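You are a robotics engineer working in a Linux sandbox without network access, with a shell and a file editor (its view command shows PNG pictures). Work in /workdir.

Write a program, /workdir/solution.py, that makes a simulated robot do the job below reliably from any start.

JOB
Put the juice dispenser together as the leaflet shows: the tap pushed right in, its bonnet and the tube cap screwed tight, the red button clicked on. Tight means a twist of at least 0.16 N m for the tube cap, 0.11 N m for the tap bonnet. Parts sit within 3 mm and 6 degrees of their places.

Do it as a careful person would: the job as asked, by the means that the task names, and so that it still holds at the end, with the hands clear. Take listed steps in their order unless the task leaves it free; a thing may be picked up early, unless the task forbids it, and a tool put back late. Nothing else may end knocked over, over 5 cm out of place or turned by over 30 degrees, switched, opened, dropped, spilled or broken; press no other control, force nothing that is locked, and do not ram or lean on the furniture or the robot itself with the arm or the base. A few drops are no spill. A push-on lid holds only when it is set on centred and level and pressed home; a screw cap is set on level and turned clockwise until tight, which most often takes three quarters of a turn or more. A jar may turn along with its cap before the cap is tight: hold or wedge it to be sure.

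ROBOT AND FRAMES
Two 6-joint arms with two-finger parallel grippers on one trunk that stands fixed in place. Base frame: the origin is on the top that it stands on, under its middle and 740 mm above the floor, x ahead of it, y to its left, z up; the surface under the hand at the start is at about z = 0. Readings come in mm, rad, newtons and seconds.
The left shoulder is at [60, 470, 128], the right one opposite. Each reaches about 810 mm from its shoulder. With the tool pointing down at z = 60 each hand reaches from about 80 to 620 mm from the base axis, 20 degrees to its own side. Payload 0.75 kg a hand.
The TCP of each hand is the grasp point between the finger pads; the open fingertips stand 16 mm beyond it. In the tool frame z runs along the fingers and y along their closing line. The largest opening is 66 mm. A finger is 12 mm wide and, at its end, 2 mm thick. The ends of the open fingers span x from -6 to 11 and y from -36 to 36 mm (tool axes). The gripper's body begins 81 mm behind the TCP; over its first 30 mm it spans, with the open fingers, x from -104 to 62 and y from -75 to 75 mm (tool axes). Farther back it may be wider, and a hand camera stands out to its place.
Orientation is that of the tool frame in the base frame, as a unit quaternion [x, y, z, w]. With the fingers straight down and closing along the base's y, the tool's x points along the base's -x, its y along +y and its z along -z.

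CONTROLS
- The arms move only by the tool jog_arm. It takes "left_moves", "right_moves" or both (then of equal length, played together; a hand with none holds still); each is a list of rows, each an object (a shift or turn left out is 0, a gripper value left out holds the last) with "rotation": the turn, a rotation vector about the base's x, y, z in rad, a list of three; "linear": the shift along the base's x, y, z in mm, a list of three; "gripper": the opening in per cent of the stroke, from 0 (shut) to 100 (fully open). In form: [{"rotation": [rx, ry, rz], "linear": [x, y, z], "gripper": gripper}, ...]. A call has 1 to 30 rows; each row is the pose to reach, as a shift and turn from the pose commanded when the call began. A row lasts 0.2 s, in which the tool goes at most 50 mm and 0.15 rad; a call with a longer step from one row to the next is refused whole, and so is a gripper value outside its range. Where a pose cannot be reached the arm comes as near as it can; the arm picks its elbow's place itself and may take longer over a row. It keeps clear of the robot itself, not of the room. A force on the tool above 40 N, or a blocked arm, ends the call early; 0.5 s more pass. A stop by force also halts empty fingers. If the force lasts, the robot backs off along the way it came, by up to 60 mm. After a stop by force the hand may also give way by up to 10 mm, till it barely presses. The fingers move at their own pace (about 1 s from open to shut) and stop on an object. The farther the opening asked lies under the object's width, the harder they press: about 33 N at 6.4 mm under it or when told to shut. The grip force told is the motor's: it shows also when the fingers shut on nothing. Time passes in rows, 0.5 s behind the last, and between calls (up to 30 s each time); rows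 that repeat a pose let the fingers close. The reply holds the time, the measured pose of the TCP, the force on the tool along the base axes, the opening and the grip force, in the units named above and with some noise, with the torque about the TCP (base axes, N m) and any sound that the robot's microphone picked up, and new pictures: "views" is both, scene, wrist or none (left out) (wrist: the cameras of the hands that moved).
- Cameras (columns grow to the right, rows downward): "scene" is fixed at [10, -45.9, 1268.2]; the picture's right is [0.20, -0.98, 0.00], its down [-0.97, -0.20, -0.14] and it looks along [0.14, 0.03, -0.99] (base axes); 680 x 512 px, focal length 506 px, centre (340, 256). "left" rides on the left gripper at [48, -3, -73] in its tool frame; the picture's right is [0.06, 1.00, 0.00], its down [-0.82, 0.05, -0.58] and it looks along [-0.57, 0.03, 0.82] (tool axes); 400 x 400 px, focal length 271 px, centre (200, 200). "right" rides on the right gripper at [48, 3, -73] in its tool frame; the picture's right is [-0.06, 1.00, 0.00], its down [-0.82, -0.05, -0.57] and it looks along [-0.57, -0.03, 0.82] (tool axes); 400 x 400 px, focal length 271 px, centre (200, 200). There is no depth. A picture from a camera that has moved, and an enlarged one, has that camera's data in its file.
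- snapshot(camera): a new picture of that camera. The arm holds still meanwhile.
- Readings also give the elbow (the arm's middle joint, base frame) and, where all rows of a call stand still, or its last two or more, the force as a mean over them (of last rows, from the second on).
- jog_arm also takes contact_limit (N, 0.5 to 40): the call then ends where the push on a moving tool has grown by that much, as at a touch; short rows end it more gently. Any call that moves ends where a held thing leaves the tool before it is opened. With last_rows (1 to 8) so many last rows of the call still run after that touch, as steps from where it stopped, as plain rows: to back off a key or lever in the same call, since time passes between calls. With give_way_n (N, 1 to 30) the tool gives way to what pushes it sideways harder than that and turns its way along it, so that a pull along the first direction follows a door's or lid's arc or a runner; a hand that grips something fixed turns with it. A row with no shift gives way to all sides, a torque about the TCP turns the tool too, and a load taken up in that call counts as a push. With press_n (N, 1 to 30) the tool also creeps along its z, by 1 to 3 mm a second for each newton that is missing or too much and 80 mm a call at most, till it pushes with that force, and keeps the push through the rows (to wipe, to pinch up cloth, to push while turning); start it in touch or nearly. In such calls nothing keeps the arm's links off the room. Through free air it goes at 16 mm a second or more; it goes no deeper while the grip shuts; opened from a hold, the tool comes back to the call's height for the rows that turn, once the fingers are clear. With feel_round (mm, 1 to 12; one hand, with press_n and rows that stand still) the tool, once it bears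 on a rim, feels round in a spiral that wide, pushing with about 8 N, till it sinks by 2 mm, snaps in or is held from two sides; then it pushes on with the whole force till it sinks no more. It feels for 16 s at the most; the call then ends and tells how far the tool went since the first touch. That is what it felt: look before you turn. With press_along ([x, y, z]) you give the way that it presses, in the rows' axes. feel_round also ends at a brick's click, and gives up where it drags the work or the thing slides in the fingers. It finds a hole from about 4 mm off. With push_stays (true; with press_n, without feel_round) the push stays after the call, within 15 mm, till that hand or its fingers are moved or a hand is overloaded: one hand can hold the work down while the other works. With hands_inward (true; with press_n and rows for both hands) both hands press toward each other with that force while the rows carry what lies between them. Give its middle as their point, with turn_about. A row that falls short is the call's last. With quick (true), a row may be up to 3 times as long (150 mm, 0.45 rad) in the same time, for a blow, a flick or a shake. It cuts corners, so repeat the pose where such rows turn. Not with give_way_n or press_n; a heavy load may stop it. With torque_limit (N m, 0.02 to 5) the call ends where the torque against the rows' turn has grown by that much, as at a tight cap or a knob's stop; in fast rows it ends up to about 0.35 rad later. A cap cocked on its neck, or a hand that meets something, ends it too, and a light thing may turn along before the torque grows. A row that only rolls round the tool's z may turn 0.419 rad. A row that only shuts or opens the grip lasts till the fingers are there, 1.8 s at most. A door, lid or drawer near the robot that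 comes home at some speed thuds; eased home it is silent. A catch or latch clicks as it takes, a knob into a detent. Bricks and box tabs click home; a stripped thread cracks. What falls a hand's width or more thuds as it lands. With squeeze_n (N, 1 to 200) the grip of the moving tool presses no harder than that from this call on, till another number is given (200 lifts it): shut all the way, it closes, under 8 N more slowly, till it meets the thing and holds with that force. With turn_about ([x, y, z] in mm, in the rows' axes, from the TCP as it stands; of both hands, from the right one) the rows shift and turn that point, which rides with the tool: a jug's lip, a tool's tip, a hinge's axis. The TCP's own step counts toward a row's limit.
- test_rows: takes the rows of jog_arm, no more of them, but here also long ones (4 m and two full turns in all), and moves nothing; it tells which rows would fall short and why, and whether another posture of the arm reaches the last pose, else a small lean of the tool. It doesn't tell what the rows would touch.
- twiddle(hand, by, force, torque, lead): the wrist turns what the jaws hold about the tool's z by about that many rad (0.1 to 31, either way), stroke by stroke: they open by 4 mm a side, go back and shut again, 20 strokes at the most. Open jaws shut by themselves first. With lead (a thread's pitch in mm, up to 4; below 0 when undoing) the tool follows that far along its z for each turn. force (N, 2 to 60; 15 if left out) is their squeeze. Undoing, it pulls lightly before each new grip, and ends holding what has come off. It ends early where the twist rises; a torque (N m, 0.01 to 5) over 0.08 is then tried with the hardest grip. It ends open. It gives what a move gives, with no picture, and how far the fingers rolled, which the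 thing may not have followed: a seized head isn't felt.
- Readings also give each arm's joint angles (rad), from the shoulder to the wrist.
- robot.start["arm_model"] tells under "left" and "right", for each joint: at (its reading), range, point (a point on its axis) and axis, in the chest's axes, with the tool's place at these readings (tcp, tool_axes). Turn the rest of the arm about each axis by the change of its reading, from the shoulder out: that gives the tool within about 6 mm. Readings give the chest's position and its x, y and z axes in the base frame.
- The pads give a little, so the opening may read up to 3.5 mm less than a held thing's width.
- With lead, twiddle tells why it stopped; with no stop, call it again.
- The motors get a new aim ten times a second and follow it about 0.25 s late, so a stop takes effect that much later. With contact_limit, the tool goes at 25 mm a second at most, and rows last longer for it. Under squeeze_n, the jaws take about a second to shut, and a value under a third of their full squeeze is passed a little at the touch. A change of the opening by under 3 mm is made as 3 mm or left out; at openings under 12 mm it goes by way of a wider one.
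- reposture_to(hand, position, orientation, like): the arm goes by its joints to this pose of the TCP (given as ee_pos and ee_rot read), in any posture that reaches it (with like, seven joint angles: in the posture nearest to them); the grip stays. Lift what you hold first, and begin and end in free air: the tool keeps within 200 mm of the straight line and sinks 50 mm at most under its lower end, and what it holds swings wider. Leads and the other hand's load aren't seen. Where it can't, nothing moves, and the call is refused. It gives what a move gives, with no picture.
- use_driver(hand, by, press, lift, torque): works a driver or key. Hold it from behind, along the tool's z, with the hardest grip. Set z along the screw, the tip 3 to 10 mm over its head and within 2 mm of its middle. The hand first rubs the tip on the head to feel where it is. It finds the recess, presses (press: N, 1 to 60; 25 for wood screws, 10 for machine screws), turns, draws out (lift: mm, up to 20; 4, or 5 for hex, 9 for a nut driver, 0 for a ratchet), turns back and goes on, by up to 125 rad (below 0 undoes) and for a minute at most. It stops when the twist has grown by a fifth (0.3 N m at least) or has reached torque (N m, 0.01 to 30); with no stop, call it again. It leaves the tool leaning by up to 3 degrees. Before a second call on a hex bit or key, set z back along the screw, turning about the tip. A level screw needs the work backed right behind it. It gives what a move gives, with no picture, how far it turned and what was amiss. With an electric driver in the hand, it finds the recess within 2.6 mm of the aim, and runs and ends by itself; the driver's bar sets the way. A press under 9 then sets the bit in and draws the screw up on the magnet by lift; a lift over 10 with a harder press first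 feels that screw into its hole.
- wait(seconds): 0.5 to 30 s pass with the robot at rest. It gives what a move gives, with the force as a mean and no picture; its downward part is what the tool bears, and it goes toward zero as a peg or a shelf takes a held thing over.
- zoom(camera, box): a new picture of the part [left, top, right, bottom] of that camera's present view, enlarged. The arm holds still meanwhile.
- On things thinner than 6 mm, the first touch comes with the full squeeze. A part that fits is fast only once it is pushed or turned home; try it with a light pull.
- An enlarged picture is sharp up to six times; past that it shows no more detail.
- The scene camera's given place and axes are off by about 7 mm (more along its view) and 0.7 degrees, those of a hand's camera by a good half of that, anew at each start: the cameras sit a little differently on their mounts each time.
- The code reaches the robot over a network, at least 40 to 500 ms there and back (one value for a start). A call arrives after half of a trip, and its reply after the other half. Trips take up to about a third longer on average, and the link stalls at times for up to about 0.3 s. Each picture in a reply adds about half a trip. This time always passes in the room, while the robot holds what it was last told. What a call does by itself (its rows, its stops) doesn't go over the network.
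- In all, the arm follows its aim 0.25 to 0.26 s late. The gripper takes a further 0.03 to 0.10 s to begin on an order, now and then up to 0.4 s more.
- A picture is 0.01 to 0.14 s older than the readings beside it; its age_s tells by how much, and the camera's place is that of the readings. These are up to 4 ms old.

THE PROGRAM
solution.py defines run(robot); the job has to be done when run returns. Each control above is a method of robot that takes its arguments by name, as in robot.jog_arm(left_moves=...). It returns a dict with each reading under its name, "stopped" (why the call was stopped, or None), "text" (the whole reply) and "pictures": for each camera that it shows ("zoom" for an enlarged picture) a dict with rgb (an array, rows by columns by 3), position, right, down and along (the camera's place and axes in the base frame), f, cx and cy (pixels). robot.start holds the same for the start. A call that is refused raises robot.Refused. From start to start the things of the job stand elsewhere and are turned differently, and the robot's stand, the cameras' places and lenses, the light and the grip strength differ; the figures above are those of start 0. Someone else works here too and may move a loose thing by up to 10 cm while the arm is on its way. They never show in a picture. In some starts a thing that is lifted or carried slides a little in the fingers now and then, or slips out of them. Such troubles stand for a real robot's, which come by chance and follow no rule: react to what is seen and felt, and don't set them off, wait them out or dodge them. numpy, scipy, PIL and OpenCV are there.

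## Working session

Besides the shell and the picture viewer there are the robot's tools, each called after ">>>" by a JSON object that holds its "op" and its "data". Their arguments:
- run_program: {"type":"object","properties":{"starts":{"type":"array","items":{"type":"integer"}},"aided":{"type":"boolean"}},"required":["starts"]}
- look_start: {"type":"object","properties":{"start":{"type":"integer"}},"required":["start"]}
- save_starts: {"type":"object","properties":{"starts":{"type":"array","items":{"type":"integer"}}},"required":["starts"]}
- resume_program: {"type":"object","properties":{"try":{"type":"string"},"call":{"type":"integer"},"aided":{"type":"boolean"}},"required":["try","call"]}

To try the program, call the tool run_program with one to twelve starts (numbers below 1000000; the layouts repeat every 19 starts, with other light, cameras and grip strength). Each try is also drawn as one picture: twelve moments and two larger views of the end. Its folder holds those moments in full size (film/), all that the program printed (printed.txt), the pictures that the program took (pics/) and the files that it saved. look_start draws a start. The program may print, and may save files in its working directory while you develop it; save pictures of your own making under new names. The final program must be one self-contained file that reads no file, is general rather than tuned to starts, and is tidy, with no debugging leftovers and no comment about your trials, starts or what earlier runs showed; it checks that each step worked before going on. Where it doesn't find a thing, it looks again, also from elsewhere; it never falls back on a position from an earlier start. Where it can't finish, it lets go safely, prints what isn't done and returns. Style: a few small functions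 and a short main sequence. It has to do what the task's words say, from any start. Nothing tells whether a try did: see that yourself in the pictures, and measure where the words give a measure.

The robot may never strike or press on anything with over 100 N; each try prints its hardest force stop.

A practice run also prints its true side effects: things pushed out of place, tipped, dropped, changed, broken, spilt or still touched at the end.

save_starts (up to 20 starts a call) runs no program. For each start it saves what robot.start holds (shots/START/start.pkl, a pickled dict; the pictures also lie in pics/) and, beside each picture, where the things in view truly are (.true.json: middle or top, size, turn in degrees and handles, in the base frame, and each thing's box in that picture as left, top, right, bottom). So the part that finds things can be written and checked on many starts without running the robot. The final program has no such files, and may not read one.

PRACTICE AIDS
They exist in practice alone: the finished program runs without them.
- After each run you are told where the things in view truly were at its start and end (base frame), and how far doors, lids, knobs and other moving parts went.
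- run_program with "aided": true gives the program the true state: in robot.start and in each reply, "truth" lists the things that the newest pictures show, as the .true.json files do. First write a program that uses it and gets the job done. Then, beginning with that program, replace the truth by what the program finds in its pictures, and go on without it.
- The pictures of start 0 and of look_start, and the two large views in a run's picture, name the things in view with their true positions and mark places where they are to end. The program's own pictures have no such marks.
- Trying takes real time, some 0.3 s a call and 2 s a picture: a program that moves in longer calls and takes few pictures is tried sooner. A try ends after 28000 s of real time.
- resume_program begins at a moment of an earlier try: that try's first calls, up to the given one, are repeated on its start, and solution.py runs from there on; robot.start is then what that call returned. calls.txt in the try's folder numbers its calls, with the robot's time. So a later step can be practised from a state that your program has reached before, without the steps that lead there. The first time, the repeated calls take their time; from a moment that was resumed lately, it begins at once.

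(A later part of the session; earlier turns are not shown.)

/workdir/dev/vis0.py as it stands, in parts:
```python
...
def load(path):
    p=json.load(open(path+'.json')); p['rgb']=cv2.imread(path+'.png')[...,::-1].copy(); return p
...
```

```bash
cd /workdir; cat src/d_robot.py
```

```text
# ---------------------------------------------------------------- the arms

FULL_GAP = 66.0
# Cross-sections of a finger: z, lowest x, highest x, inner and outer face beyond the half gap.
FINGER = np.array([(16, -3, 9, 0, 2), (8, -6, 12, 0.5, 5), (0, -8, 14, 1, 8), (-10, -12, 16, 2, 11), (-20, -15, 19, 2.5, 15),
                   (-30, -19, 23, 3, 20), (-40, -23, 27, 4, 25), (-52, -28, 35, 5, 28), (-62, -28, 33, 6, 28),
                   (-72, -20, 25, 6, 28)])
# Spheres (x, y, z, radius) that stand for the gripper's body and its cameras.
GRIPPER = np.array([(x, y, z, 10) for x in (-10, 14) for y in range(-68, 69, 17) for z in (-88, -98)]
                   + [(35, 0, -90, 8), (52, 0, -87, 13), (-50, 0, -128, 15), (-8, 0, -122, 36), (-8, 0, -160, 38), (0, 0, -200, 42)]
                   + [(x, y, z, 19) for x, z in ((-97, -119), (-80, -124)) for y in (-12, 12)], float)
ARM_BASE = [Tube(115, -128, -30), Tube(62, -128, 70)]
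PLAY = np.array([0.5] * 3 + [0.008] * 3)
# Half the dead band that friction leaves between each joint's command and its reading.
DEAD_BAND = np.radians([0.1, 0.65, 0.55, 0.1, 0.2, 0.1])


def finger_corners(gap, side, grow=0.0):
    """Corners of one finger in the tool frame, four for each cross-section."""
    return np.array([[(x, side * (gap / 2 + y), z + grow) for x in (x0 - grow, x1 + grow) for y in (y0 - grow, y1 + grow)]
                     for z, x0, x1, y0, y1 in FINGER])


class Arm:
    """One arm. Its methods take true poses and make up for calibration errors and joint friction."""

    def __init__(self, cell, name, side):
        self.cell, self.name, self.side = cell, name, side
        self.held, self.grip = None, None
        self.read(cell.robot.start)
        self.command, self.sag = self.reading, np.zeros(6)

    def read(self, reply):
        self.reading = shift(*reply[self.name + '_ee_pos'])
        self.reading[:3, :3] = Rotation.from_quat(reply[self.name + '_ee_rot']).as_matrix()
        self.gap, self.force = reply[self.name + '_finger_gap'], np.array(reply[self.name + '_contact_force'])
        self.q = self.nearest(self.reading, np.delete(reply[self.name + '_joint angles'], 2))

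    def nearest(self, pose, q):
        """The joints for a pose, if they lie close to the given ones."""
        exact = joints_for(self.side, pose)
        return exact if np.abs(exact - q).max() < 0.5 else q

    @property
    def joints(self):
        return self.q + self.cell.survey.offsets(self.side)

    @property
    def pose(self):
        return chain(self.side, self.joints)[-1]

    @property
    def other(self):
        return next(arm for arm in self.cell.arms if arm is not self)

    def spheres(self, q, gap):
        """Centres and radii of spheres that fill the arm, for one posture or many."""
        frames = chain(self.side, q)
        fingers = np.concatenate([finger_corners(gap, side).reshape(-1, 3) for side in (-1, 1)])
        shoulder, elbow, wrist = (frames[j][..., None, :3, 3] for j in (1, 2, 4))
        share = np.linspace(0, 1, 7)[:, None]
        centres = [apply(frames[-1], np.r_[fingers, GRIPPER[:, :3]]),
                   elbow + share * (wrist - elbow), shoulder + share * (elbow - shoulder)]
        return np.concatenate(centres, -2), np.r_[np.zeros(len(fingers)), GRIPPER[:, 3], [38] * 7, [48] * 7]

    def rows(self, poses):
        base = self.command
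        return [{'linear': (pose[:3, 3] - base[:3, 3]).tolist(), 'rotation': to_vector(pose @ inv(base))[3:].tolist()}
                for pose in poses]

    def jog(self, poses, gap=None, **options):
        """Commands poses as the motors read them; tells why the motion stopped early, if it did."""
        poses = [step for a, b in zip([self.command, *poses], poses) for step in between(a, b, 45, 0.14)]
        for first in range(0, len(poses), 30):
            batch = poses[first:first + 30]
            rows = self.rows(batch)
            if gap is not None:
                rows[0]['gripper'] = float(np.clip(100 * gap / FULL_GAP, 0, 100))
            reply = self.cell.call('jog_arm', **{self.name + '_moves': rows}, **options)
            stopped = reply.get('stopped') or ('out of reach' if 'out of reach' in reply['text'] else None)
            self.command = batch[-1]
            if stopped or 'press_n' in options or 'give_way_n' in options:
                self.command = chain(self.side, self.q + self.sag)[-1]
            if stopped:
                return stopped

    def follow(self, path, pace=35, free=True, **options):
        """Goes through postures, leading each joint by its dead band; free means that nothing is touched."""
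        start = anchor = self.q
        lead, way, poses = self.nearest(self.command, start) - start, np.zeros(6), []
        for goal in np.array(path) - self.cell.survey.offsets(self.side):
            goal = np.where(np.abs(goal - anchor) > 0.0008, goal, anchor)
            way = np.where(goal != anchor, np.sign(goal - anchor), way)
            lead = np.where(way != 0, self.sag + way * DEAD_BAND, lead)
            probe = chain(self.side, np.linspace(anchor, goal, 9))[-1]
            length, angle = np.max([apart(a, b) for a, b in zip(probe, probe[1:])], axis=0) * 8
            count = int(max(length / pace, angle / min(0.1, pace / 150))) + 1
            poses += list(chain(self.side, np.linspace(anchor, goal, count + 1)[1:] + lead)[-1])
            anchor = goal
        stopped = self.jog(poses + poses[-1:], **options)
        if free and not stopped:
            lag = self.nearest(self.command, self.q) - self.q
            moved = (way != 0) & (np.abs(self.q - start) > 0.002)
            self.sag = np.where(moved, lag - way * DEAD_BAND, np.clip(self.sag, lag - DEAD_BAND, lag + DEAD_BAND))
        return stopped

    def glide(self, goal, pace=12, **options):
        """Moves the tool on a straight line."""
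        path = joints_for(self.side, np.array(between(self.pose, goal, pace, 0.08)))
        if np.isnan(path).any() or np.abs(np.diff(np.r_[[self.joints], path], axis=0)).max() > 1:
            raise Trouble(f'the {self.name} arm cannot go straight to its goal')
        return self.follow(path, 1.3 * pace, **options)

    def settle(self, goal, tolerance=(0.6, 0.6, 1.5)):
        """Creeps up to a pose in free air, till it is within the tolerances along the base's axes."""
        for attempt in range(12):
            error = np.r_[goal[:3, 3] - self.pose[:3, 3], to_vector(goal @ inv(self.pose))[3:]]
            if (np.abs(error) < np.r_[tolerance, [0.012] * 3] * (1 + attempt / 10)).all():
                break
            if self.jog([nudged(self.command, 0.65 * error)]):
                break

    def push(self, goal, way, force, beyond=4.0, step=3.0):
        """Presses on along a direction, on the line through the goal, till the force is met or the goal is passed."""
        for _ in range(40):
            error = np.r_[goal[:3, 3] - self.pose[:3, 3], to_vector(goal @ inv(self.pose))[3:]]
            short = error[:3] @ way
            if -self.force @ way > force or short < -beyond:
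                break
            error[:3] -= short * way
            error -= error.clip(-PLAY, PLAY)
            command = nudged(self.command, 0.6 * error + np.r_[step * way, 0, 0, 0])
            if self.jog([command, command]):
                break
        return (goal[:3, 3] - self.pose[:3, 3]) @ way

    def relax(self):
        """Takes the strain off the joints without moving."""
        self.jog(between(self.command, chain(self.side, self.q + self.sag)[-1], 6, 0.03))

    def set_gap(self, gap, **options):
        self.jog([self.command], gap, **options)


# ---------------------------------------------------------------- the workplace

class Thing:
    def __init__(self, name):
        self.name, self.model, self.pose, self.place = name, MODELS[name], None, None


class Cell:
    """The robot, what it knows about the things, and ways to look and to move among them."""

    def __init__(self, robot):
        self.robot, self.survey = robot, Survey()
        self.things = {name: Thing(name) for name in MODELS}
        self.things['pole'].pose = np.eye(4)
        self.arms = self.left, self.right = Arm(self, 'left', 1), Arm(self, 'right', -1)
        self.random = np.random.default_rng(0)

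    def call(self, control, **arguments):
        self.reply = getattr(self.robot, control)(**arguments)
        for arm in self.arms:
            if arm.name + '_ee_pos' in self.reply:
                arm.read(self.reply)
            if arm.held:
                arm.held.pose = arm.pose @ arm.grip
        return self.reply

    def expect(self, thing, pose, covariance):
        """Notes that a thing now rests about there."""
        thing.pose, thing.place = pose, self.survey.add_place(pose, covariance)

    def hand_view(self, arm):
        view = View(self.call('snapshot', camera=arm.name)['pictures'][arm.name], arm)
        into = inv(self.survey.mount(view))
        for side in -1, 1:
            corners = apply(into, finger_corners(arm.gap, side, 1.2))
            for a, b in zip(corners[:8], corners[1:]):
                view.cover(np.r_[a, b])
        return view

    def known(self, but=()):
        return [thing for thing in self.things.values() if thing.pose is not None and thing not in but]

    def match(self, view, thing, guess, covariance):
        into = inv(self.survey.camera(view)[0])
        view.blockers = [(other.model, into @ other.pose) for other in self.known(but=[thing])]
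        return best_fit(view, thing.model, guess, covariance)

    def sight(self, view, thing, least=0.4):
        """Measures a resting thing in a view; tells whether it was there."""
        fit = self.match(view, thing, *self.survey.predict(view, thing.place))
        if fit.score < least * CLARITY.get(thing.name, 1) or fit.surprise > 6:
            return False
        self.survey.add(view, thing.place, fit)
        self.survey.solve()
        thing.pose = self.survey.camera(view)[0] @ fit.pose
        return True

    def sight_held(self, view, least=0.35):
        """Measures how the held thing sits in the fingers; tells whether it was there."""
        arm, mount = view.arm, self.survey.mount(view)
        carry = adjoint(inv(arm.grip))
        play = carry @ np.diag(np.square([2, 1, 1.5, 0.03, 0.05, 0.02])) @ carry.T
        fit = self.match(view, arm.held, inv(mount) @ arm.grip, play)
        if fit.score < least * CLARITY.get(arm.held.name, 1):
            return False
        arm.grip = mount @ fit.pose
        arm.held.pose = arm.pose @ arm.grip
        return True

    def clearance(self, arm, q, gap=None, but=(), load=None):
        """The least distance from the arm, and from a load (thing, grip), to everything else."""
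        centres, radii = arm.spheres(q, arm.gap if gap is None else gap)
        room = np.min(centres[..., Z] - radii + 15 * (radii == 0), axis=-1)
        room = np.minimum(room, np.min((distance(ARM_BASE, shift(*SHOULDER[arm.side]), centres) - radii)[..., :-14], -1))
        if load:
            points = apply(load[1], surface_points(load[0].name))
            centres = np.concatenate([centres, apply(chain(arm.side, q)[-1], points)], -2)
            radii, but = np.r_[radii, np.zeros(len(points))], [*but, load[0]]
            room = np.minimum(room, np.min(centres[..., -len(points):, Z], axis=-1))
        for thing in self.known(but):
            near = norm(centres[..., :2] - thing.pose[:2, 3], axis=-1) - radii < EXTENT[thing.name] + 40
            if near.any():
                gaps = np.full(near.shape, 40.0)
                gaps[near] = distance(thing.model, thing.pose, centres[near]) - np.broadcast_to(radii, near.shape)[near]
                room = np.minimum(room, gaps.min(-1))
        others, sizes = arm.other.spheres(arm.other.joints, arm.other.gap)
        between = norm(centres[..., ::2, None, :] - others[::3], axis=-1) - radii[::2, None] - sizes[::3]
        return np.minimum(room, between.min((-1, -2)) - 15)

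    def route(self, arm, goal, gap, margin):
        """The shortest chain of postures to the goal that keeps the margin, if a random roadmap holds one."""
        ends, load = np.array([arm.joints, goal]), arm.held and (arm.held, arm.grip)
        tips, rooms = chain(arm.side, ends)[-1][:, :3, 3], self.clearance(arm, ends, gap, load=load) - 2

        def clear(q):
            needed = rooms + 0.25 * norm(chain(arm.side, q)[-1][:, None, :3, 3] - tips, axis=2)
            return self.clearance(arm, q, gap, load=load) > np.minimum(needed.min(1), margin)

        def passable(a, b):
            return clear(np.linspace(a, b, int(np.abs(b - a).max() / 0.04) + 2)).all()

        if passable(*ends):
            return [goal]
        share, back, fold, scatter = self.random.uniform((-0.4, -0.1, -0.5, 0), (1.4, 1, 0.9, 0.8), (400, 4)).T
        nodes = ends[0] + share.clip(0, 1)[:, None] * (goal - ends[0]) + self.random.normal(size=(400, 6)) * scatter[:, None] ** 3
        nodes[:, [1, 2, 4]] += np.c_[-back, fold, back - fold] * np.sqrt(scatter)[:, None]
        nodes = nodes.clip(LOWEST, HIGHEST)
        nodes = np.r_[ends, nodes[clear(nodes)][:160]]
        costs, tested = norm((nodes[:, None] - nodes) * (1, 1, 1, 0.7, 0.7, 0.3), axis=2) ** 1.3 + 0.1, set()
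        for _ in range(400):
            before, way = dijkstra(costs, indices=1, return_predecessors=True)[1], [0]
            while way[-1] != 1 and before[0] >= 0:
                way.append(before[way[-1]])
            for a, b in set(zip(way, way[1:])) - tested:
                if not passable(nodes[a], nodes[b]):
                    costs[a, b] = costs[b, a] = np.inf
                    break
                tested.add((a, b))
            else:
                return list(nodes[way[1:]])

    def travel(self, arm, goal, gap=None):
        """Takes the arm to a posture, or to a pose, through free air."""
        q = goal if goal.ndim == 1 else joints_for(arm.side, goal)
        if slack(q) < -0.1:
            raise Trouble(f'the {arm.name} arm cannot reach its goal')
        path = next(filter(None, (self.route(arm, q, max(arm.gap, gap or 0), margin) for margin in (22, 16, 10))), None)
        if not path:
            raise Trouble(f'the {arm.name} arm finds no free way')
        stopped = arm.follow(path, 25 if arm.held else 35, gap=gap)
        if stopped:
            raise Trouble(f'the {arm.name} arm was stopped: {stopped}')


def surface_points(name):
    """Points that outline a thing's solid shapes."""
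    return np.vstack([apply(s.place, s.edges(np.array([1e3, 0, 0]), 12)[0]) for s in MODELS[name] if s.solid and s.drawn]
                     or [MODELS[name][1].edges(None, 12)[0]])


EXTENT = {name: norm(surface_points(name)[:, :2], axis=1).max() for name in MODELS}
```

```bash
cd /workdir; cat src/e_handling.py; cat dev/dbg.py dev/ex.py; cat solution.py; cat dev/build.py
```

```text
# ---------------------------------------------------------------- looking with a hand

HAND_CAMERA = np.array([48, 0, -73.0])
FREE_SIGHT = np.array([-np.sin(0.36), 0, np.cos(0.36)])


def viewpoints(cell, arm, point, distances, room, count=400):
    """Free postures in which the hand's camera sees the point ahead of the fingers."""
    rnd = cell.random
    poses = turn(Z, rnd.uniform(-PI, PI, count)) @ turn(Y, rnd.uniform(0, 0.8, count)) @ turn(Z, rnd.uniform(-PI, PI, count))
    poses = poses @ turn(Y, PI)
    poses[:, :3, 3] = point - np.einsum('nij,nj->ni', poses[:, :3, :3],
                                        HAND_CAMERA + rnd.uniform(*distances, (count, 1)) * FREE_SIGHT)
    q = joints_for(arm.side, poses[(poses[:, 2, :3] @ FREE_SIGHT) < -0.7])
    q = q[(slack(q) > 0.05) & (np.abs(q[:, 3]) < 1.3)]
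    return q[cell.clearance(arm, q, FULL_GAP) > room] if len(q) else q


def sight_all(cell, view, first):
    """Measures one thing, and then the others that show well."""
    if not cell.sight(view, first):
        return False
    into = inv(cell.survey.camera(view)[0])
    for thing in cell.known(but=[first]):
        if thing.name in ('stand', 'block', 'grid', 'holder', 'cap', 'tank') and thing.place is not None:
            if view.shows(apply(into @ thing.pose, surface_points(thing.name))).mean() > 0.7:
                cell.sight(view, thing, 0.5)
    return True


def calibrate(cell, arm):
    """Looks at the stand from very different postures."""
    stand = cell.things['stand']
    choices = viewpoints(cell, arm, apply(stand.pose, np.array([0, -20, 100])), (260, 380), 39, 1500)
    weights, chosen = np.array([2, 2, 2, 1.5, 1.5, 0.8]), [choices[norm(choices - arm.joints, axis=1).argmin()]]
    for _ in range(5):
        chosen.append(choices[norm((choices[:, None] - chosen) * weights, axis=2).min(1).argmax()])
    seen = 0
    while chosen:
        cell.travel(arm, chosen.pop(int(norm(np.array(chosen) - arm.joints, axis=1).argmin())), FULL_GAP)
        seen += sight_all(cell, cell.hand_view(arm), stand)
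    if seen < 3:
        raise Trouble(f'the {arm.name} hand does not see the stand')


# ---------------------------------------------------------------- grasps

def from_above(z, tilts, x=2.0):
    """Tool poses that close along y on a point at this height, leaning by the given angles."""
    return np.array([shift(z=z) @ turn(Y, PI + tilt) @ shift(-x, 0, -10) for tilt in tilts])


TILTS = np.radians([0, 8, -8, 16, -16, 24, -24, 32, -32, 40, -40])
HALVES, ROUND = circle(2), circle(36)
# For each part: its width in the fingers, its grasps, and the turns that leave it the same.
GRASPS = {
    'pan': (56, np.concatenate([shift(x) @ from_above(12.5, TILTS) for x in (0, 20, -20, 32, -32)]), HALVES),
    'grid': (46, np.concatenate([shift(x) @ from_above(20.5, TILTS) for x in (0, 20, -20, 30, -30)]), HALVES),
    'block': (56, np.concatenate([shift(x) @ from_above(15, TILTS) for x in (0, 5, -5)]), HALVES),
    'tank': (3, np.concatenate([turn(Z, a) @ shift(y=r) @ from_above(102, TILTS) for a in circle(24) for r in (-63.5, 63.5)]), [0]),
    'tap': (55, np.array([shift(z=-4.5) @ turn(Z, tilt) @ turn(Y, PI / 2) @ turn(Z, a) @ shift(-2.5, 0, -9)
                          for tilt in TILTS for a in (PI / 2, -PI / 2)]), [0]),
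    'plunger': (7, from_above(43, TILTS), ROUND),
    'bonnet': (32.6, from_above(9, TILTS, 0), ROUND),
    'button': (22, from_above(9, TILTS), ROUND),
    'tube': (40, from_above(104, TILTS), ROUND),
    'cap': (48.6, from_above(9, TILTS, 0), ROUND),
    'lid': (25.4, from_above(39.5, TILTS), ROUND),
}


def opening(thing):
    return min(FULL_GAP, GRASPS[thing.name][0] + 22)


def effort(cell, arm, poses, offsets, gap, but):
    """How awkward it is to be at each pose and at these offsets from it; infinite where it cannot be."""
    ways = np.stack([poses] + [offset @ poses for offset in offsets], 1)
    q = joints_for(arm.side, ways)
    free = slack(q).min(1)
    free[np.abs(q[:, 1:] - q[:, :1]).max((1, 2)) > 1] = -1
    cost, ok = np.full(len(poses), np.inf), free > 0
    if ok.any():
        room = cell.clearance(arm, q[ok], gap, but).min(1)
        cost[ok] = (np.where(room > 0, 0.08 * np.maximum(15 - room, 0), np.inf)
                    + 4 * np.maximum(0.35 - free[ok], 0) + 0.1 * np.abs(q[ok, 0, 5]))
    return cost


def best_turn(cell, arm, thing, pose, grasps, offsets, gap):
    """For each grasp the least effort with the thing at this pose, and the tool pose that gives it."""
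    poses = (pose @ turn(Z, GRASPS[thing.name][2]))[None] @ grasps[:, None]
    cost = effort(cell, arm, poses.reshape(-1, 4, 4), offsets, gap, [thing]).reshape(poses.shape[:2])
    return cost.min(1), poses[np.arange(len(grasps)), cost.argmin(1)]


def plan_grasp(cell, arm, thing, goal, away):
    """The effort and the grasp with which the arm best takes the thing from where it is to the goal."""
    width, grasps, _ = GRASPS[thing.name]
    fetch, poses = best_turn(cell, arm, thing, thing.pose, grasps, [shift(z=30), shift(z=60)], opening(thing))
    bring, _ = best_turn(cell, arm, thing, goal, grasps, [shift(*away / 2), shift(*away)], width + 4)
    lean, slant = (np.arccos((-poses[:, Z, :3] @ way).clip(-1, 1)) for way in ((0, 0, 1), FREE_SIGHT))
    cost = fetch + bring + 2 * lean + slant + 0.01 * np.abs(grasps[:, X, 3])
    return cost.min(), inv(thing.pose) @ poses[cost.argmin()]


def pick(cell, arm, thing, grasp):
    """Closes in on the thing by sight, grips it and lifts it; tells whether it is in the hand."""
    cell.travel(arm, shift(z=60) @ thing.pose @ grasp, opening(thing))
    for height in 25, 0:
        if not cell.sight(cell.hand_view(arm), thing):
            return False
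        arm.glide(shift(z=height + 5) @ thing.pose @ grasp)
        arm.settle(shift(z=height) @ thing.pose @ grasp, (1.5, 1.5, 3) if height else (0.8, 0.8, 1.0))
    before = arm.pose
    arm.set_gap(0)
    arm.held, arm.grip, thing.place = thing, inv(before) @ thing.pose, None
    arm.glide(shift(z=40) @ arm.pose)
    return cell.sight_held(cell.hand_view(arm))
import sys,pickle,time,os; sys.path.insert(0,'/workdir/dev')
import numpy as np, cv2, sol
from sol import *
np.set_printoptions(precision=1,suppress=True,linewidth=200)
NAMES={'dispenser stand':'stand','drip pan':'pan','drip grid':'grid','cooling block':'block','juice tank':'tank','tap body':'tap','valve plunger':'plunger','ice tube':'tube','tank lid':'lid','tap bonnet':'bonnet','tap button':'button','tube cap':'cap','tap holder':'holder','leaflet':'leaflet'}
class S: keep=True; calls=0; n=0; truth={}; log=None; t0=time.time(); cell=None
def log(*a):
    if S.log is None: S.log=open('log.txt','a')
    print(*a,file=S.log,flush=True)
def tpose(t):
    n=NAMES[t['name']]; M=shift(*t['centre'])@turn(Z,np.radians(t['yaw']))
    if n=='tap': return M@(turn(Z,-PI/2)@turn(Y,PI/2) if t['tilt']>45 else np.eye(4))@shift(0,-22,4.3)
    M[2,3]=t['foot_top_z'][0] if t['tilt']<1 else t['centre'][2]-t['size'][2]/2
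    return M@shift(y={'stand':44.3,'tank':11.3}.get(n,0))
def note(reply):
    for t in reply.get('truth') or []:
        if t['name'] in NAMES: S.truth[NAMES[t['name']]]=t
def vec(M):
    v=to_vector(M); return np.r_[v[:3],np.degrees(v[3:])]
def overlay(view,model,pose,text='',scale=1.5):
    im=cv2.resize(((view.rgb/255.)**.7*255).astype(np.uint8),None,fx=scale,fy=scale,interpolation=cv2.INTER_CUBIC)
    own,pts,uv,n,_=view.project(model,pose,5)
    for u,v in (uv+.5)*scale-.5: cv2.circle(im,(int(round(u*8)),int(round(v*8))),7,(0,255,0),-1,cv2.LINE_AA,3)
    cv2.putText(im,text,(3,16),0,.55,(255,0,255),1,cv2.LINE_AA); return im
def dump(im,name=''):
    os.makedirs('fit',exist_ok=True); cv2.imwrite('fit/%03d_%s.jpg'%(S.n,name),im[...,::-1],[1,88]); S.n+=1
def wrap(cls,name,after):
    f=getattr(cls,name)
    def g(*a,**k):
        r=f(*a,**k); after(r,*a,**k); return r
    setattr(cls,name,g)
def on_call(r,cell,control,**k):
    S.calls+=1; note(r); S.cell=cell
    extra=' / '.join(l for l in r['text'].split('\n') if l.strip() and not l.startswith(('left_','right_','chest','time_s','truth','pictures')) and 'joints allow a turn' not in l)
    if control not in('snapshot','zoom') and (r.get('stopped') or control!='jog_arm' or set(k)&{'press_n','give_way_n'} or extra):
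        log('  #%d t=%.0f'%(S.calls,r.get('time_s',0)),control,{a:b for a,b in k.items() if 'moves' not in a},'STOP:',r.get('stopped'),'|',extra[:500])
wrap(Cell,'call',on_call)
def on_match(fit,cell,view,thing,guess,cov):
    W=cell.survey.camera(view)[0]@fit.pose; e=''
    if thing.name in S.truth and view.arm: e='vs truth %s'%vec(inv(tpose(S.truth[thing.name]))@W)
    log('  fit %d %s %s score %.2f n %d surprise %.1f moved'%(S.n,view.arm.name if view.arm else 'scene',thing.name,fit.score,fit.count,getattr(fit,'surprise',-1)),vec(inv(guess)@fit.pose),e)
    os.makedirs('fit',exist_ok=True); pickle.dump(dict(name=thing.name,rgb=view.rgb,f=view.f,centre=view.centre,mask=view.mask.astype(bool),blockers=[(next(n for n in MODELS if MODELS[n] is m),p) for m,p in view.blockers],guess=guess,cov=cov,pose=fit.pose,camera=cell.survey.camera(view)[0],truth=S.truth.get(thing.name),held=bool(view.arm and view.arm.held is thing)),open('fit/p%03d_%s.pkl'%(S.n,thing.name),'wb')) if S.keep else 0
    dump(overlay(view,thing.model,fit.pose,'%d %s %.2f'%(S.n,thing.name,fit.score),1.5 if view.arm else 1),thing.name)
wrap(Cell,'match',on_match)
def state(arm,tag='',goal=None):
    log(tag,arm.name,'at',arm.pose[:3,3],'' if goal is None else 'err %s'%np.r_[arm.pose[:3,3]-goal[:3,3],vec(arm.pose@inv(goal))[3:]],'F',arm.force,'M',S.cell.reply.get(arm.name+'_moment'),'gap',arm.gap)
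def truth(cell,*names):
    cell.call('snapshot',camera='scene')
    for n in names:
        t=S.truth[n]; log('  TRUTH',n,t['centre'],'yaw',t['yaw'],'tilt',t['tilt'],t['foot_top_z'],'in stand',vec(inv(tpose(S.truth['stand']))@tpose(t)))
def shot(cell,cam,point=None,size=120,tag='shot'):
    p=cell.call('snapshot',camera=cam)['pictures'][cam] if cam!='scene' or point is None else cell.robot.start['pictures'].get('scene') or cell.scene0
    if point is not None:
        v=View(p); X_=apply(inv(v.mount),np.array(point,float)); u=v.pixels(X_); W,H=v.size; hh=min(H/2,max(H/12,size/2*v.f/X_[2])); hw=hh*W/H
        u=np.clip(u,(hw,hh),(W-hw,H-hh)); p=cell.call('zoom',camera=cam,box=[int(x) for x in(u[0]-hw,u[1]-hh,u[0]+hw,u[1]+hh)])['pictures']['zoom']
    im=((p['rgb']/255.)**.7*255).astype(np.uint8); im=cv2.resize(im,None,fx=1.5,fy=1.5,interpolation=cv2.INTER_CUBIC) if cam!='scene' else im
    cv2.putText(im,'%d %s'%(S.n,tag),(3,16),0,.55,(255,0,255),1,cv2.LINE_AA); dump(im,tag)
def checkpoint(cell,name):
    robot,cell.robot=cell.robot,None
    sv=cell.survey; keep=[]
    for v,_,_ in sv.sightings: keep.append((v,dict(v.__dict__))); 
    for v,_ in keep: v.rgb=v.image=v.maps=v.mask=None; v.blockers=[]
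    reply,cell.reply=cell.reply,None
    pickle.dump((cell,S.calls,S.truth),open(name+'.pkl','wb')); cell.robot=robot; cell.reply=reply
    for v,d in keep[::-1]: v.__dict__.update(d)
    log('CHECKPOINT',name,'call',S.calls); print('checkpoint',name,S.calls)
def restore(robot,path):
    cell,S.calls,S.truth=pickle.load(open('/workdir/runs/'+path+'.pkl','rb')); cell.robot=robot; cell.reply=robot.start; S.cell=cell
    for t in cell.things.values(): t.model=MODELS[t.name]
    return cell
def from_truth(cell,start):
    import json
    cell.scene0=cell.robot.start['pictures']['scene']
    for s in('scene','left','right'):
        for t in json.load(open(f'/workdir/shots/{start%19}/pics/000_{s}.true.json'))['things']:
            if t['name'] in NAMES: S.truth[NAMES[t['name']]]=t
    note(cell.robot.start); rng=np.random.default_rng(1)
    for n,t in S.truth.items():
        M=shift(*rng.normal(0,3,2))@tpose(t); c=adjoint(inv(M)@shift(*M[:3,3]))
        cell.expect(cell.things[n],M,c@spread(8,0.3,0.003,0.06)@c.T)

def timed(cls,name):
    f=getattr(cls,name)
    def g(*a,**k):
        t=time.time(); r=f(*a,**k)
        if time.time()-t>1.0: log('  slow',name,'%.1fs'%(time.time()-t),len(r) if isinstance(r,list) else None)
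        return r
    setattr(cls,name,g)
timed(Cell,'route')
from dbg import *
def hover(c,arm,thing,goal,target,away,steps,spin=None):
    tool=lambda d: shift(*away*d)@goal()@inv(arm.grip)
    c.travel(arm,tool(steps[0]))
    for d in steps[1:]:
        v=c.hand_view(arm); c.sight_held(v); c.sight(v,target)
        if d!=steps[-1] or 1: arm.glide(tool(d+3),pace=8)
        arm.settle(tool(d),(.6,.6,1.5) if d==steps[-1] else (1.2,1.2,3)); state(arm,'hover',tool(d))
    return tool
def seen(c,arm,thing,goal,target):
    v=c.hand_view(arm); c.sight(v,target)
    c.sight_held(v) if arm.held else c.sight(v,thing)
    log('in place',vec(inv(goal())@thing.pose))
def release(c,arm,thing,gap,back):
    arm.set_gap(gap); arm.held=None; state(arm,'open')
    c.expect(thing,thing.pose,spread(2,1,.02,.02)); arm.glide(shift(*back)@arm.pose)
def fetch(c,arm,thing,goal0,away):
    t=time.time(); cost,g=plan_grasp(c,arm,thing,goal0(),away); log(thing.name,'cost',cost,vec(g),time.time()-t)
    cost,poses=best_turn(c,arm,thing,goal0(),g[None],[shift(*away/2),shift(*away)],GRASPS[thing.name][0]+4)
    spin=inv(goal0())@poses[0]@inv(g)
    log(pick(c,arm,thing,g)); state(arm,'picked'); log('grip',vec(arm.grip@g))
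    return lambda: goal0()@spin
UP=np.array([0,0,1.])
def side(c,arm,point,direction,dist=(120,150),room=25):
    rnd=c.random; n=4000
    P=turn(Z,rnd.uniform(-PI,PI,n))@turn(Y,rnd.uniform(0.9,1.7,n))@turn(Z,rnd.uniform(-PI,PI,n))@turn(Y,PI)
    P[:,:3,3]=point-np.einsum('nij,nj->ni',P[:,:3,:3],HAND_CAMERA+rnd.uniform(*dist,(n,1))*FREE_SIGHT)
    q=joints_for(arm.side,P); ok=slack(q)>.1; q,P=q[ok],P[ok]; ok=c.clearance(arm,q,66)>room; q,P=q[ok],P[ok]
    c.travel(arm,q[((P[:,:3,:3]@FREE_SIGHT)@direction).argmax()],66)
def zoomed(c,arm,point,tag,half=50):
    v=c.hand_view(arm); u=v.pixels(apply(inv(c.survey.camera(v)[0]),point)); u=np.clip(u,half,400-half)
    p=c.call('zoom',camera=arm.name,box=[int(u[0]-half),int(u[1]-half),int(u[0]+half),int(u[1]+half)])['pictures']['zoom']
    log('zoom',p['rgb'].shape,p['f']); dump(((p['rgb']/255.)**.55*255).astype(np.uint8),tag)
def brace(c,arm,force=6):
    tank=c.things['tank']
    G=np.array([turn(Z,a)@shift(0,63.5,120)@turn(Z,b)@turn(X,l)@turn(Y,PI)@shift(-3,0,-16) for a in np.radians([0,15,-15,30,-30]) for b in(PI/2,-PI/2) for l in np.radians(range(-50,51,10))])
    P=tank.pose@G; cost=effort(c,arm,P,[shift(z=20),shift(z=40)],0,[tank])+np.arccos(-P[:,2,2])*.7-0.02*(G@[3,0,16,1])[:,1]
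    g=G[cost.argmin()]; log('brace',cost.min(),vec(g))
    c.travel(arm,shift(z=35)@tank.pose@g,0); c.sight(c.hand_view(arm),tank); arm.glide(shift(z=8)@tank.pose@g); arm.settle(shift(z=5)@tank.pose@g,(1,1,2))
    arm.glide(tank.pose@g,pace=3,free=False); state(arm,'touch',tank.pose@g); f0=arm.force[2]
    log('short',arm.push(tank.pose@g,-UP,force+f0,6,2)); state(arm,'braced',tank.pose@g); log('lag',arm.command[:3,3]-arm.pose[:3,3])
import sys; sys.path.insert(0,'/workdir/dev')
from ex import *
def run(robot):
    c=restore(robot,'027_start16/plunger'); T=c.things; st=T['stand']; tap=T['tap']; tank=T['tank']; L,R=c.arms; pl=T['plunger']; bo=T['bonnet']
    R.glide(shift(z=30)@R.pose)
    c.expect(pl,tap.pose@shift(z=-6.3),spread(1.5,1,.03,.01))
    G=from_above(9,[0],0)
    cost,P=best_turn(c,R,bo,bo.pose,G,[shift(z=60)],55); g=inv(bo.pose)@P[0]
    log(pick(c,R,bo,g)); log('grip',vec(R.grip@g))
    brace(c,L); truth(c,'tank','tap')
    c.expect(tap,tap.pose,spread(2,1,.01,.02))
    spin=turn(Z,ROUND[11])@G[0]@inv(g)
    goal=lambda: shift(*tap.pose[:3,3])@turn(Z,heading(tap.pose))@shift(z=23)@spin
    tool=lambda d,b=0: shift(z=d)@goal()@inv(R.grip)@shift(-b)
    c.travel(R,tool(40,35))
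    for d,b in((40,35),(26,22),(24,0)):
        R.glide(tool(d,b)); v=c.hand_view(R); c.sight_held(v); c.sight(v,tap); c.sight(v,pl)
    R.settle(tool(23)); state(R,'hover',tool(23))
    truth(c,'bonnet','plunger','tap')
    checkpoint(c,'bohover')
    R.glide(tool(2),pace=3,free=False); state(R,'at 2',tool(0)); truth(c,'bonnet','plunger','tap')
    log('short',R.push(tool(0),-UP,R.force[2]+5,12,2)); state(R,'pushed',tool(0)); truth(c,'bonnet','plunger','tap','tank')
    zoomed(c,R,apply(bo.pose,np.array([0,0,0.])),'bonnet',70)
    checkpoint(c,'boset')
import glob
open('/workdir/dev/sol.py','w').write(''.join(open(f).read() for f in sorted(glob.glob('/workdir/src/*.py'))))
```

View /workdir/start0/pics/000_scene.png

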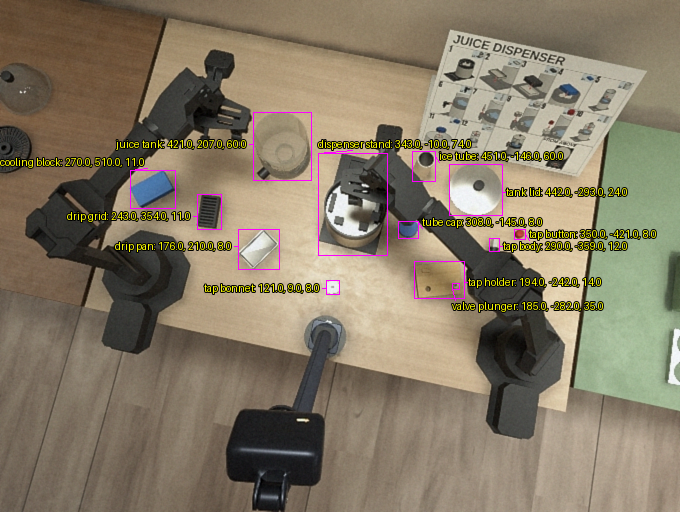

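```bash
cd /workdir; ls pics runs/030_start16 runs/030_start16/fit; cat runs/030_start16/log.txt | cut -c1-250; python3 -c "
import json
d=json.load(open('shots/16/pics/000_scene.true.json'))
print(d.keys())
for t in d['things']: print(t)
"; ls shots
```

```text
pics:
a.png
b.png
c.png
lay0.png
lay12.png
lay18.png
lay6.png

runs/030_start16:
bohover.pkl
boset.pkl
calls.txt
film
film.png
fit
log.txt
pics
printed.txt
solution.py

runs/030_start16/fit:
000_bonnet.jpg
001_bonnet.jpg
002_bonnet.jpg
003_tank.jpg
004_bonnet.jpg
005_tap.jpg
006_plunger.jpg
007_bonnet.jpg
008_tap.jpg
009_plunger.jpg
010_bonnet.jpg
011_tap.jpg
012_plunger.jpg
013_bonnet.jpg
p000_bonnet.pkl
p001_bonnet.pkl
p002_bonnet.pkl
p003_tank.pkl
p004_bonnet.pkl
p005_tap.pkl
p006_plunger.pkl
p007_bonnet.pkl
p008_tap.pkl
p009_plunger.pkl
p010_bonnet.pkl
p011_tap.pkl
p012_plunger.pkl
  fit 0 right bonnet score 0.53 n 90 surprise 0.5 moved [ 1.1 -4.1  0.1 -0.   0.   0. ] vs truth [-0.1 -2.   0.1 -0.   0.   0. ]
  fit 1 right bonnet score 0.55 n 108 surprise 0.2 moved [-0.1 -0.1  0.   0.   0.  -0. ] vs truth [-0.2 -2.   0.   0.   0.  -0. ]
  fit 2 right bonnet score 0.54 n 89 surprise 0.8 moved [ 0.2 -0.5 -0.1 -0.4 -1.7  0. ] vs truth [ 0.  -2.1 -0.8 -0.2 -2.1 -0.1]
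True
grip [-0.5 -0.6  1.2  0.8 -1.7 -0.1]
brace -0.651461851894378 [ -27.1   61.6  132.3 -115.    88.3  -32.1]
  fit 3 left tank score 0.42 n 82 surprise 0.7 moved [ 0.2  0.4  0.3 -0.1  0.1  0. ] vs truth [1.9 1.6 0.5 0.  0.5 0.7]
touch left at [327.3 -20.  268.1] err [ 0.4 -0.7  0.   0.  -0.   0.1] F [ 2.3 -1.2  7.1] M [0.19, 0.1, -0.09] gap 0.0
short -0.09377627477317674
braced left at [327.2 -20.1 267.9] err [ 0.4 -0.8 -0.1 -0.9 -0.3  0.7] F [ 2.5 -1.7 14.2] M [-0.09, 0.13, -0.06] gap 0.0
lag [ 1.8 -6.9 -5.1]
  TRUTH tank [249.0, -27.0, 195.0] yaw -103.0 tilt 0 [135.0, 255.0] in stand [  0.1   1.9 135.    0.    0.    0. ]
  TRUTH tap [162.0, -7.0, 150.0] yaw -103.0 tilt 1 [122.0, 179.0] in stand [   0.2 -120.6  154.3    0.     0.     0. ]
  fit 4 right bonnet score 0.47 n 88 surprise 1.3 moved [-1.3 -0.7  1.  -1.3  2.8  0. ] vs truth [ 3.6 -2.5  0.1 -0.8  2.3 -1.1]
  fit 5 right tap score 0.42 n 77 surprise 3.9 moved [-7.1  4.4  0.4  0.  -0.1  0.1] vs truth [ -0.3   7.9 -12.1   0.7   0.5   1.9]
  fit 6 right plunger score 0.41 n 44 surprise 1.0 moved [ 1.3  1.   0.1 -0.4 -0.3  0. ] vs truth [ -3.1   8.7 -13.4  -0.    0.5  89.9]
  fit 7 right bonnet score 0.63 n 88 surprise 0.5 moved [-0.4 -0.   0.5 -0.2 -0.3 -0. ] vs truth [ 3.3 -2.9  0.4  1.2 -0.3 -0.8]
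  fit 8 right tap score 0.52 n 145 surprise 3.1 moved [ 1.9 -1.2 -0.  -0.2 -0.5 -1.4] vs truth [ 0.6  6.3 -6.2  0.5  0.   0.6]
  fit 9 right plunger score 0.39 n 28 surprise 0.8 moved [-0.3 -0.5 -0.1  0.2  0.  -0. ] vs truth [-4.   5.7 -7.6  0.1  0.7 89.8]
  fit 10 right bonnet score 0.56 n 84 surprise 0.6 moved [-0.4  0.1  0.4  0.1  1.5  0. ] vs truth [ 2.7 -2.9  0.8 -0.7  1.2 -1.5]
  fit 11 right tap score 0.31 n 61 surprise 0.3 moved [-0.2 -0.1  0.1 -0.1  0.1 -0. ] vs truth [-5.   7.9 -0.   0.5  0.2 -0.4]
  fit 12 right plunger score 0.00 n 0 surprise -1.0 moved [ 0. -0.  0. -0. -0. -0.] vs truth [-8.7  1.  -0.5 -0.   0.5 90.8]
hover right at [147.8  -2.3 217.4] err [ 0.9  0.1 -1.1  0.1 -0.  -0.3] F [11.7 15.   6.5] M [-0.04, -0.27, 0.0] gap 31.0
  TRUTH bonnet [146.0, 0.0, 208.0] yaw -10.0 tilt 19 [194.0, 222.0] in stand [  -3.  -115.8  200.     0.     0.    93. ]
  TRUTH plunger [134.0, -4.0, 173.0] yaw 168.0 tilt 10 [147.0, 199.0] in stand [   3.6 -126.6  148.     0.     0.   -89. ]
  TRUTH tap [158.0, -8.0, 150.0] yaw -102.0 tilt 2 [121.0, 179.0] in stand [   2.5 -124.3  154.3    0.     0.     1. ]
CHECKPOINT bohover call 387
at 2 right at [150.8  -1.4 200.2] err [ 3.9  1.   4.8  0.2  0.6 -0.4] F [9.1 3.4 8. ] M [-0.19, -0.15, 0.04] gap 31.0
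  TRUTH bonnet [150.0, 1.0, 190.0] yaw -9.0 tilt 15 [177.0, 203.0] in stand [  -4.9 -112.1  182.     0.     0.    94. ]
  TRUTH plunger [134.0, -4.0, 173.0] yaw 168.0 tilt 10 [147.0, 199.0] in stand [   3.6 -126.6  148.     0.     0.   -89. ]
  TRUTH tap [158.0, -8.0, 150.0] yaw -102.0 tilt 2 [121.0, 179.0] in stand [   2.5 -124.3  154.3    0.     0.     1. ]
short -0.0407160815618397
pushed right at [150.3  -1.1 195.4] err [ 3.4  1.3 -0.   1.1  0.5 -0.8] F [11.   8.9 14.1] M [-0.24, 0.03, 0.03] gap 30.9
  TRUTH bonnet [151.0, 2.0, 186.0] yaw -8.0 tilt 1 [178.0, 195.0] in stand [  -6.1 -111.4  178.     0.     0.    95. ]
  TRUTH plunger [133.0, -4.0, 173.0] yaw 169.0 tilt 9 [147.0, 199.0] in stand [   3.8 -127.6  148.     0.     0.   -88. ]
  TRUTH tap [157.0, -8.0, 150.0] yaw -102.0 tilt 2 [121.0, 179.0] in stand [   2.7 -125.3  154.3    0.     0.     1. ]
  TRUTH tank [246.0, -27.0, 195.0] yaw -102.0 tilt 0 [135.0, 255.0] in stand [  0.6  -1.  135.    0.    0.    1. ]
zoom (400, 400, 3) 774.2
CHECKPOINT boset call 395
dict_keys(['time_s', 'things'])
{'name': 'dispenser stand', 'centre': [215.0, -18.0, 74.0], 'size': [148.0, 236.0, 147.0], 'yaw': -103.0, 'tilt': 0, 'foot_top_z': [0.0, 147.0], 'box': [263, 179, 378, 313]}
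{'name': 'drip pan', 'centre': [481.0, 12.0, 8.0], 'size': [90.0, 56.0, 16.0], 'yaw': -77.0, 'tilt': 0, 'foot_top_z': [0.0, 16.0], 'box': [326, 130, 367, 157]}
{'name': 'drip grid', 'centre': [195.0, 154.0, 11.0], 'size': [80.0, 46.0, 21.0], 'yaw': 150.0, 'tilt': 0, 'foot_top_z': [0.0, 21.0], 'box': [224, 215, 266, 255]}
{'name': 'cooling block', 'centre': [174.0, 347.0, 11.0], 'size': [95.0, 56.0, 21.0], 'yaw': -171.0, 'tilt': 0, 'foot_top_z': [0.0, 21.0], 'box': [142, 196, 179, 240]}
{'name': 'juice tank', 'centre': [375.0, 314.0, 60.0], 'size': [130.0, 153.0, 120.0], 'yaw': -27.0, 'tilt': 0, 'foot_top_z': [0.0, 120.0], 'box': [166, 92, 234, 169]}
{'name': 'tap body', 'centre': [367.0, -488.0, 12.0], 'size': [25.0, 68.0, 56.0], 'yaw': 29.0, 'tilt': 90, 'foot_top_z': [-1.0, 25.0], 'box': [536, 236, 564, 268]}
{'name': 'valve plunger', 'centre': [135.0, -342.0, 35.0], 'size': [12.0, 12.0, 50.0], 'yaw': -112.0, 'tilt': 0, 'foot_top_z': [10.0, 60.0], 'box': [451, 324, 458, 332]}
{'name': 'ice tube', 'centre': [467.0, -103.0, 60.0], 'size': [40.0, 40.0, 120.0], 'yaw': -118.0, 'tilt': 0, 'foot_top_z': [0.0, 120.0], 'box': [383, 132, 405, 169]}
{'name': 'tank lid', 'centre': [360.0, -320.0, 24.0], 'size': [134.0, 134.0, 47.0], 'yaw': -101.0, 'tilt': 0, 'foot_top_z': [0.0, 47.0], 'box': [441, 208, 488, 261]}
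{'name': 'tap bonnet', 'centre': [168.0, -184.0, 8.0], 'size': [33.0, 33.0, 16.0], 'yaw': 80.0, 'tilt': 0, 'foot_top_z': [0.0, 16.0], 'box': [378, 285, 394, 302]}
{'name': 'tap button', 'centre': [185.0, -425.0, 8.0], 'size': [22.0, 22.0, 16.0], 'yaw': -87.0, 'tilt': 0, 'foot_top_z': [0.0, 16.0], 'box': [491, 315, 503, 327]}
{'name': 'tube cap', 'centre': [336.0, -194.0, 8.0], 'size': [49.0, 49.0, 16.0], 'yaw': -1.0, 'tilt': 0, 'foot_top_z': [0.0, 16.0], 'box': [402, 214, 425, 237]}
{'name': 'tap holder', 'centre': [167.0, -317.0, 14.0], 'size': [110.0, 80.0, 29.0], 'yaw': -112.0, 'tilt': 0, 'foot_top_z': [0.0, 29.0], 'box': [414, 281, 479, 344]}
{'name': 'leaflet', 'centre': [565.0, -388.0, 133.0], 'size': [420.0, 193.0, 265.0], 'yaw': -90.0, 'tilt': 0, 'foot_top_z': [0.0, 265.0], 'box': [443, 52, 668, 227]}
0
1
10
11
12
13
14
15
16
17
18
2
3
4
5
6
7
8
9
```

```bash
cd /workdir; cat dev/fits.py; python3 dev/fits.py 030_start16 "[3,4,5,6,8,9,11,13]" 4 500; cat runs/027_start16/log.txt | cut -c1-220
```

```text
import sys,glob,cv2,numpy as np
run,idx=sys.argv[1],eval(sys.argv[2]); cols=int(sys.argv[3]) if len(sys.argv)>3 else 3; size=int(sys.argv[4]) if len(sys.argv)>4 else 500
run=sorted(glob.glob('/workdir/runs/*'+run+'*'))[-1]
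ims=[]
for i in idx:
    f=glob.glob(run+'/fit/%03d_*'%i)
    if not f: continue
    im=cv2.imread(f[0]); h,w=im.shape[:2]; im=im[:,(w-h)//2:(w+h)//2] if w>h and len(sys.argv)<6 else im
    im=cv2.resize(im,(size*im.shape[1]//im.shape[0],size),interpolation=cv2.INTER_AREA); cv2.putText(im,f[0].split('/')[-1][:-4],(3,size-6),0,.5,(0,255,255),1,cv2.LINE_AA); ims.append(im)
w=max(i.shape[1] for i in ims); ims=[np.pad(i,((0,0),(0,w-i.shape[1]),(0,0))) for i in ims]; cols=min(cols,len(ims))
while len(ims)%cols: ims.append(ims[0]*0)
cv2.imwrite('/workdir/pics/a.png',np.vstack([np.hstack(ims[i:i+cols]) for i in range(0,len(ims),cols)]))
zoom (400, 400, 3) 1083.9
zoom (400, 400, 3) 1354.8
short -5.106501882366928
pushed right at [142.7  -7.7 192. ] err [-2.2 -0.1 -5.1  0.8 -0.2  0.6] F [ 0.9 10.4  5.1] M [-0.21, -0.11, -0.02] gap 5.5
  TRUTH plunger [137.0, -3.0, 165.0] yaw 161.0 tilt 3 [139.0, 190.0] in stand [   2.  -123.9  140.    -0.    -0.   -96. ]
  TRUTH tap [161.0, -8.0, 144.0] yaw -102.0 tilt 7 [112.0, 176.0] in stand [   1.8 -121.4  148.3    0.     0.     1. ]
zoom (400, 400, 3) 1083.9
open right at [142.3  -7.6 192.1]  F [ 0.4 -1.7 -1.7] M [0.12, 0.01, -0.07] gap 19.5
  TRUTH plunger [140.0, -3.0, 173.0] yaw 170.0 tilt 2 [148.0, 198.0] in stand [   1.3 -121.   148.     0.     0.   -87. ]
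  TRUTH tap [162.0, -7.0, 150.0] yaw -103.0 tilt 2 [122.0, 179.0] in stand [   0.2 -120.6  154.3    0.     0.     0. ]
zoom (400, 400, 3) 1083.9
zoom (400, 400, 3) 1354.8
CHECKPOINT plunger call 342
```

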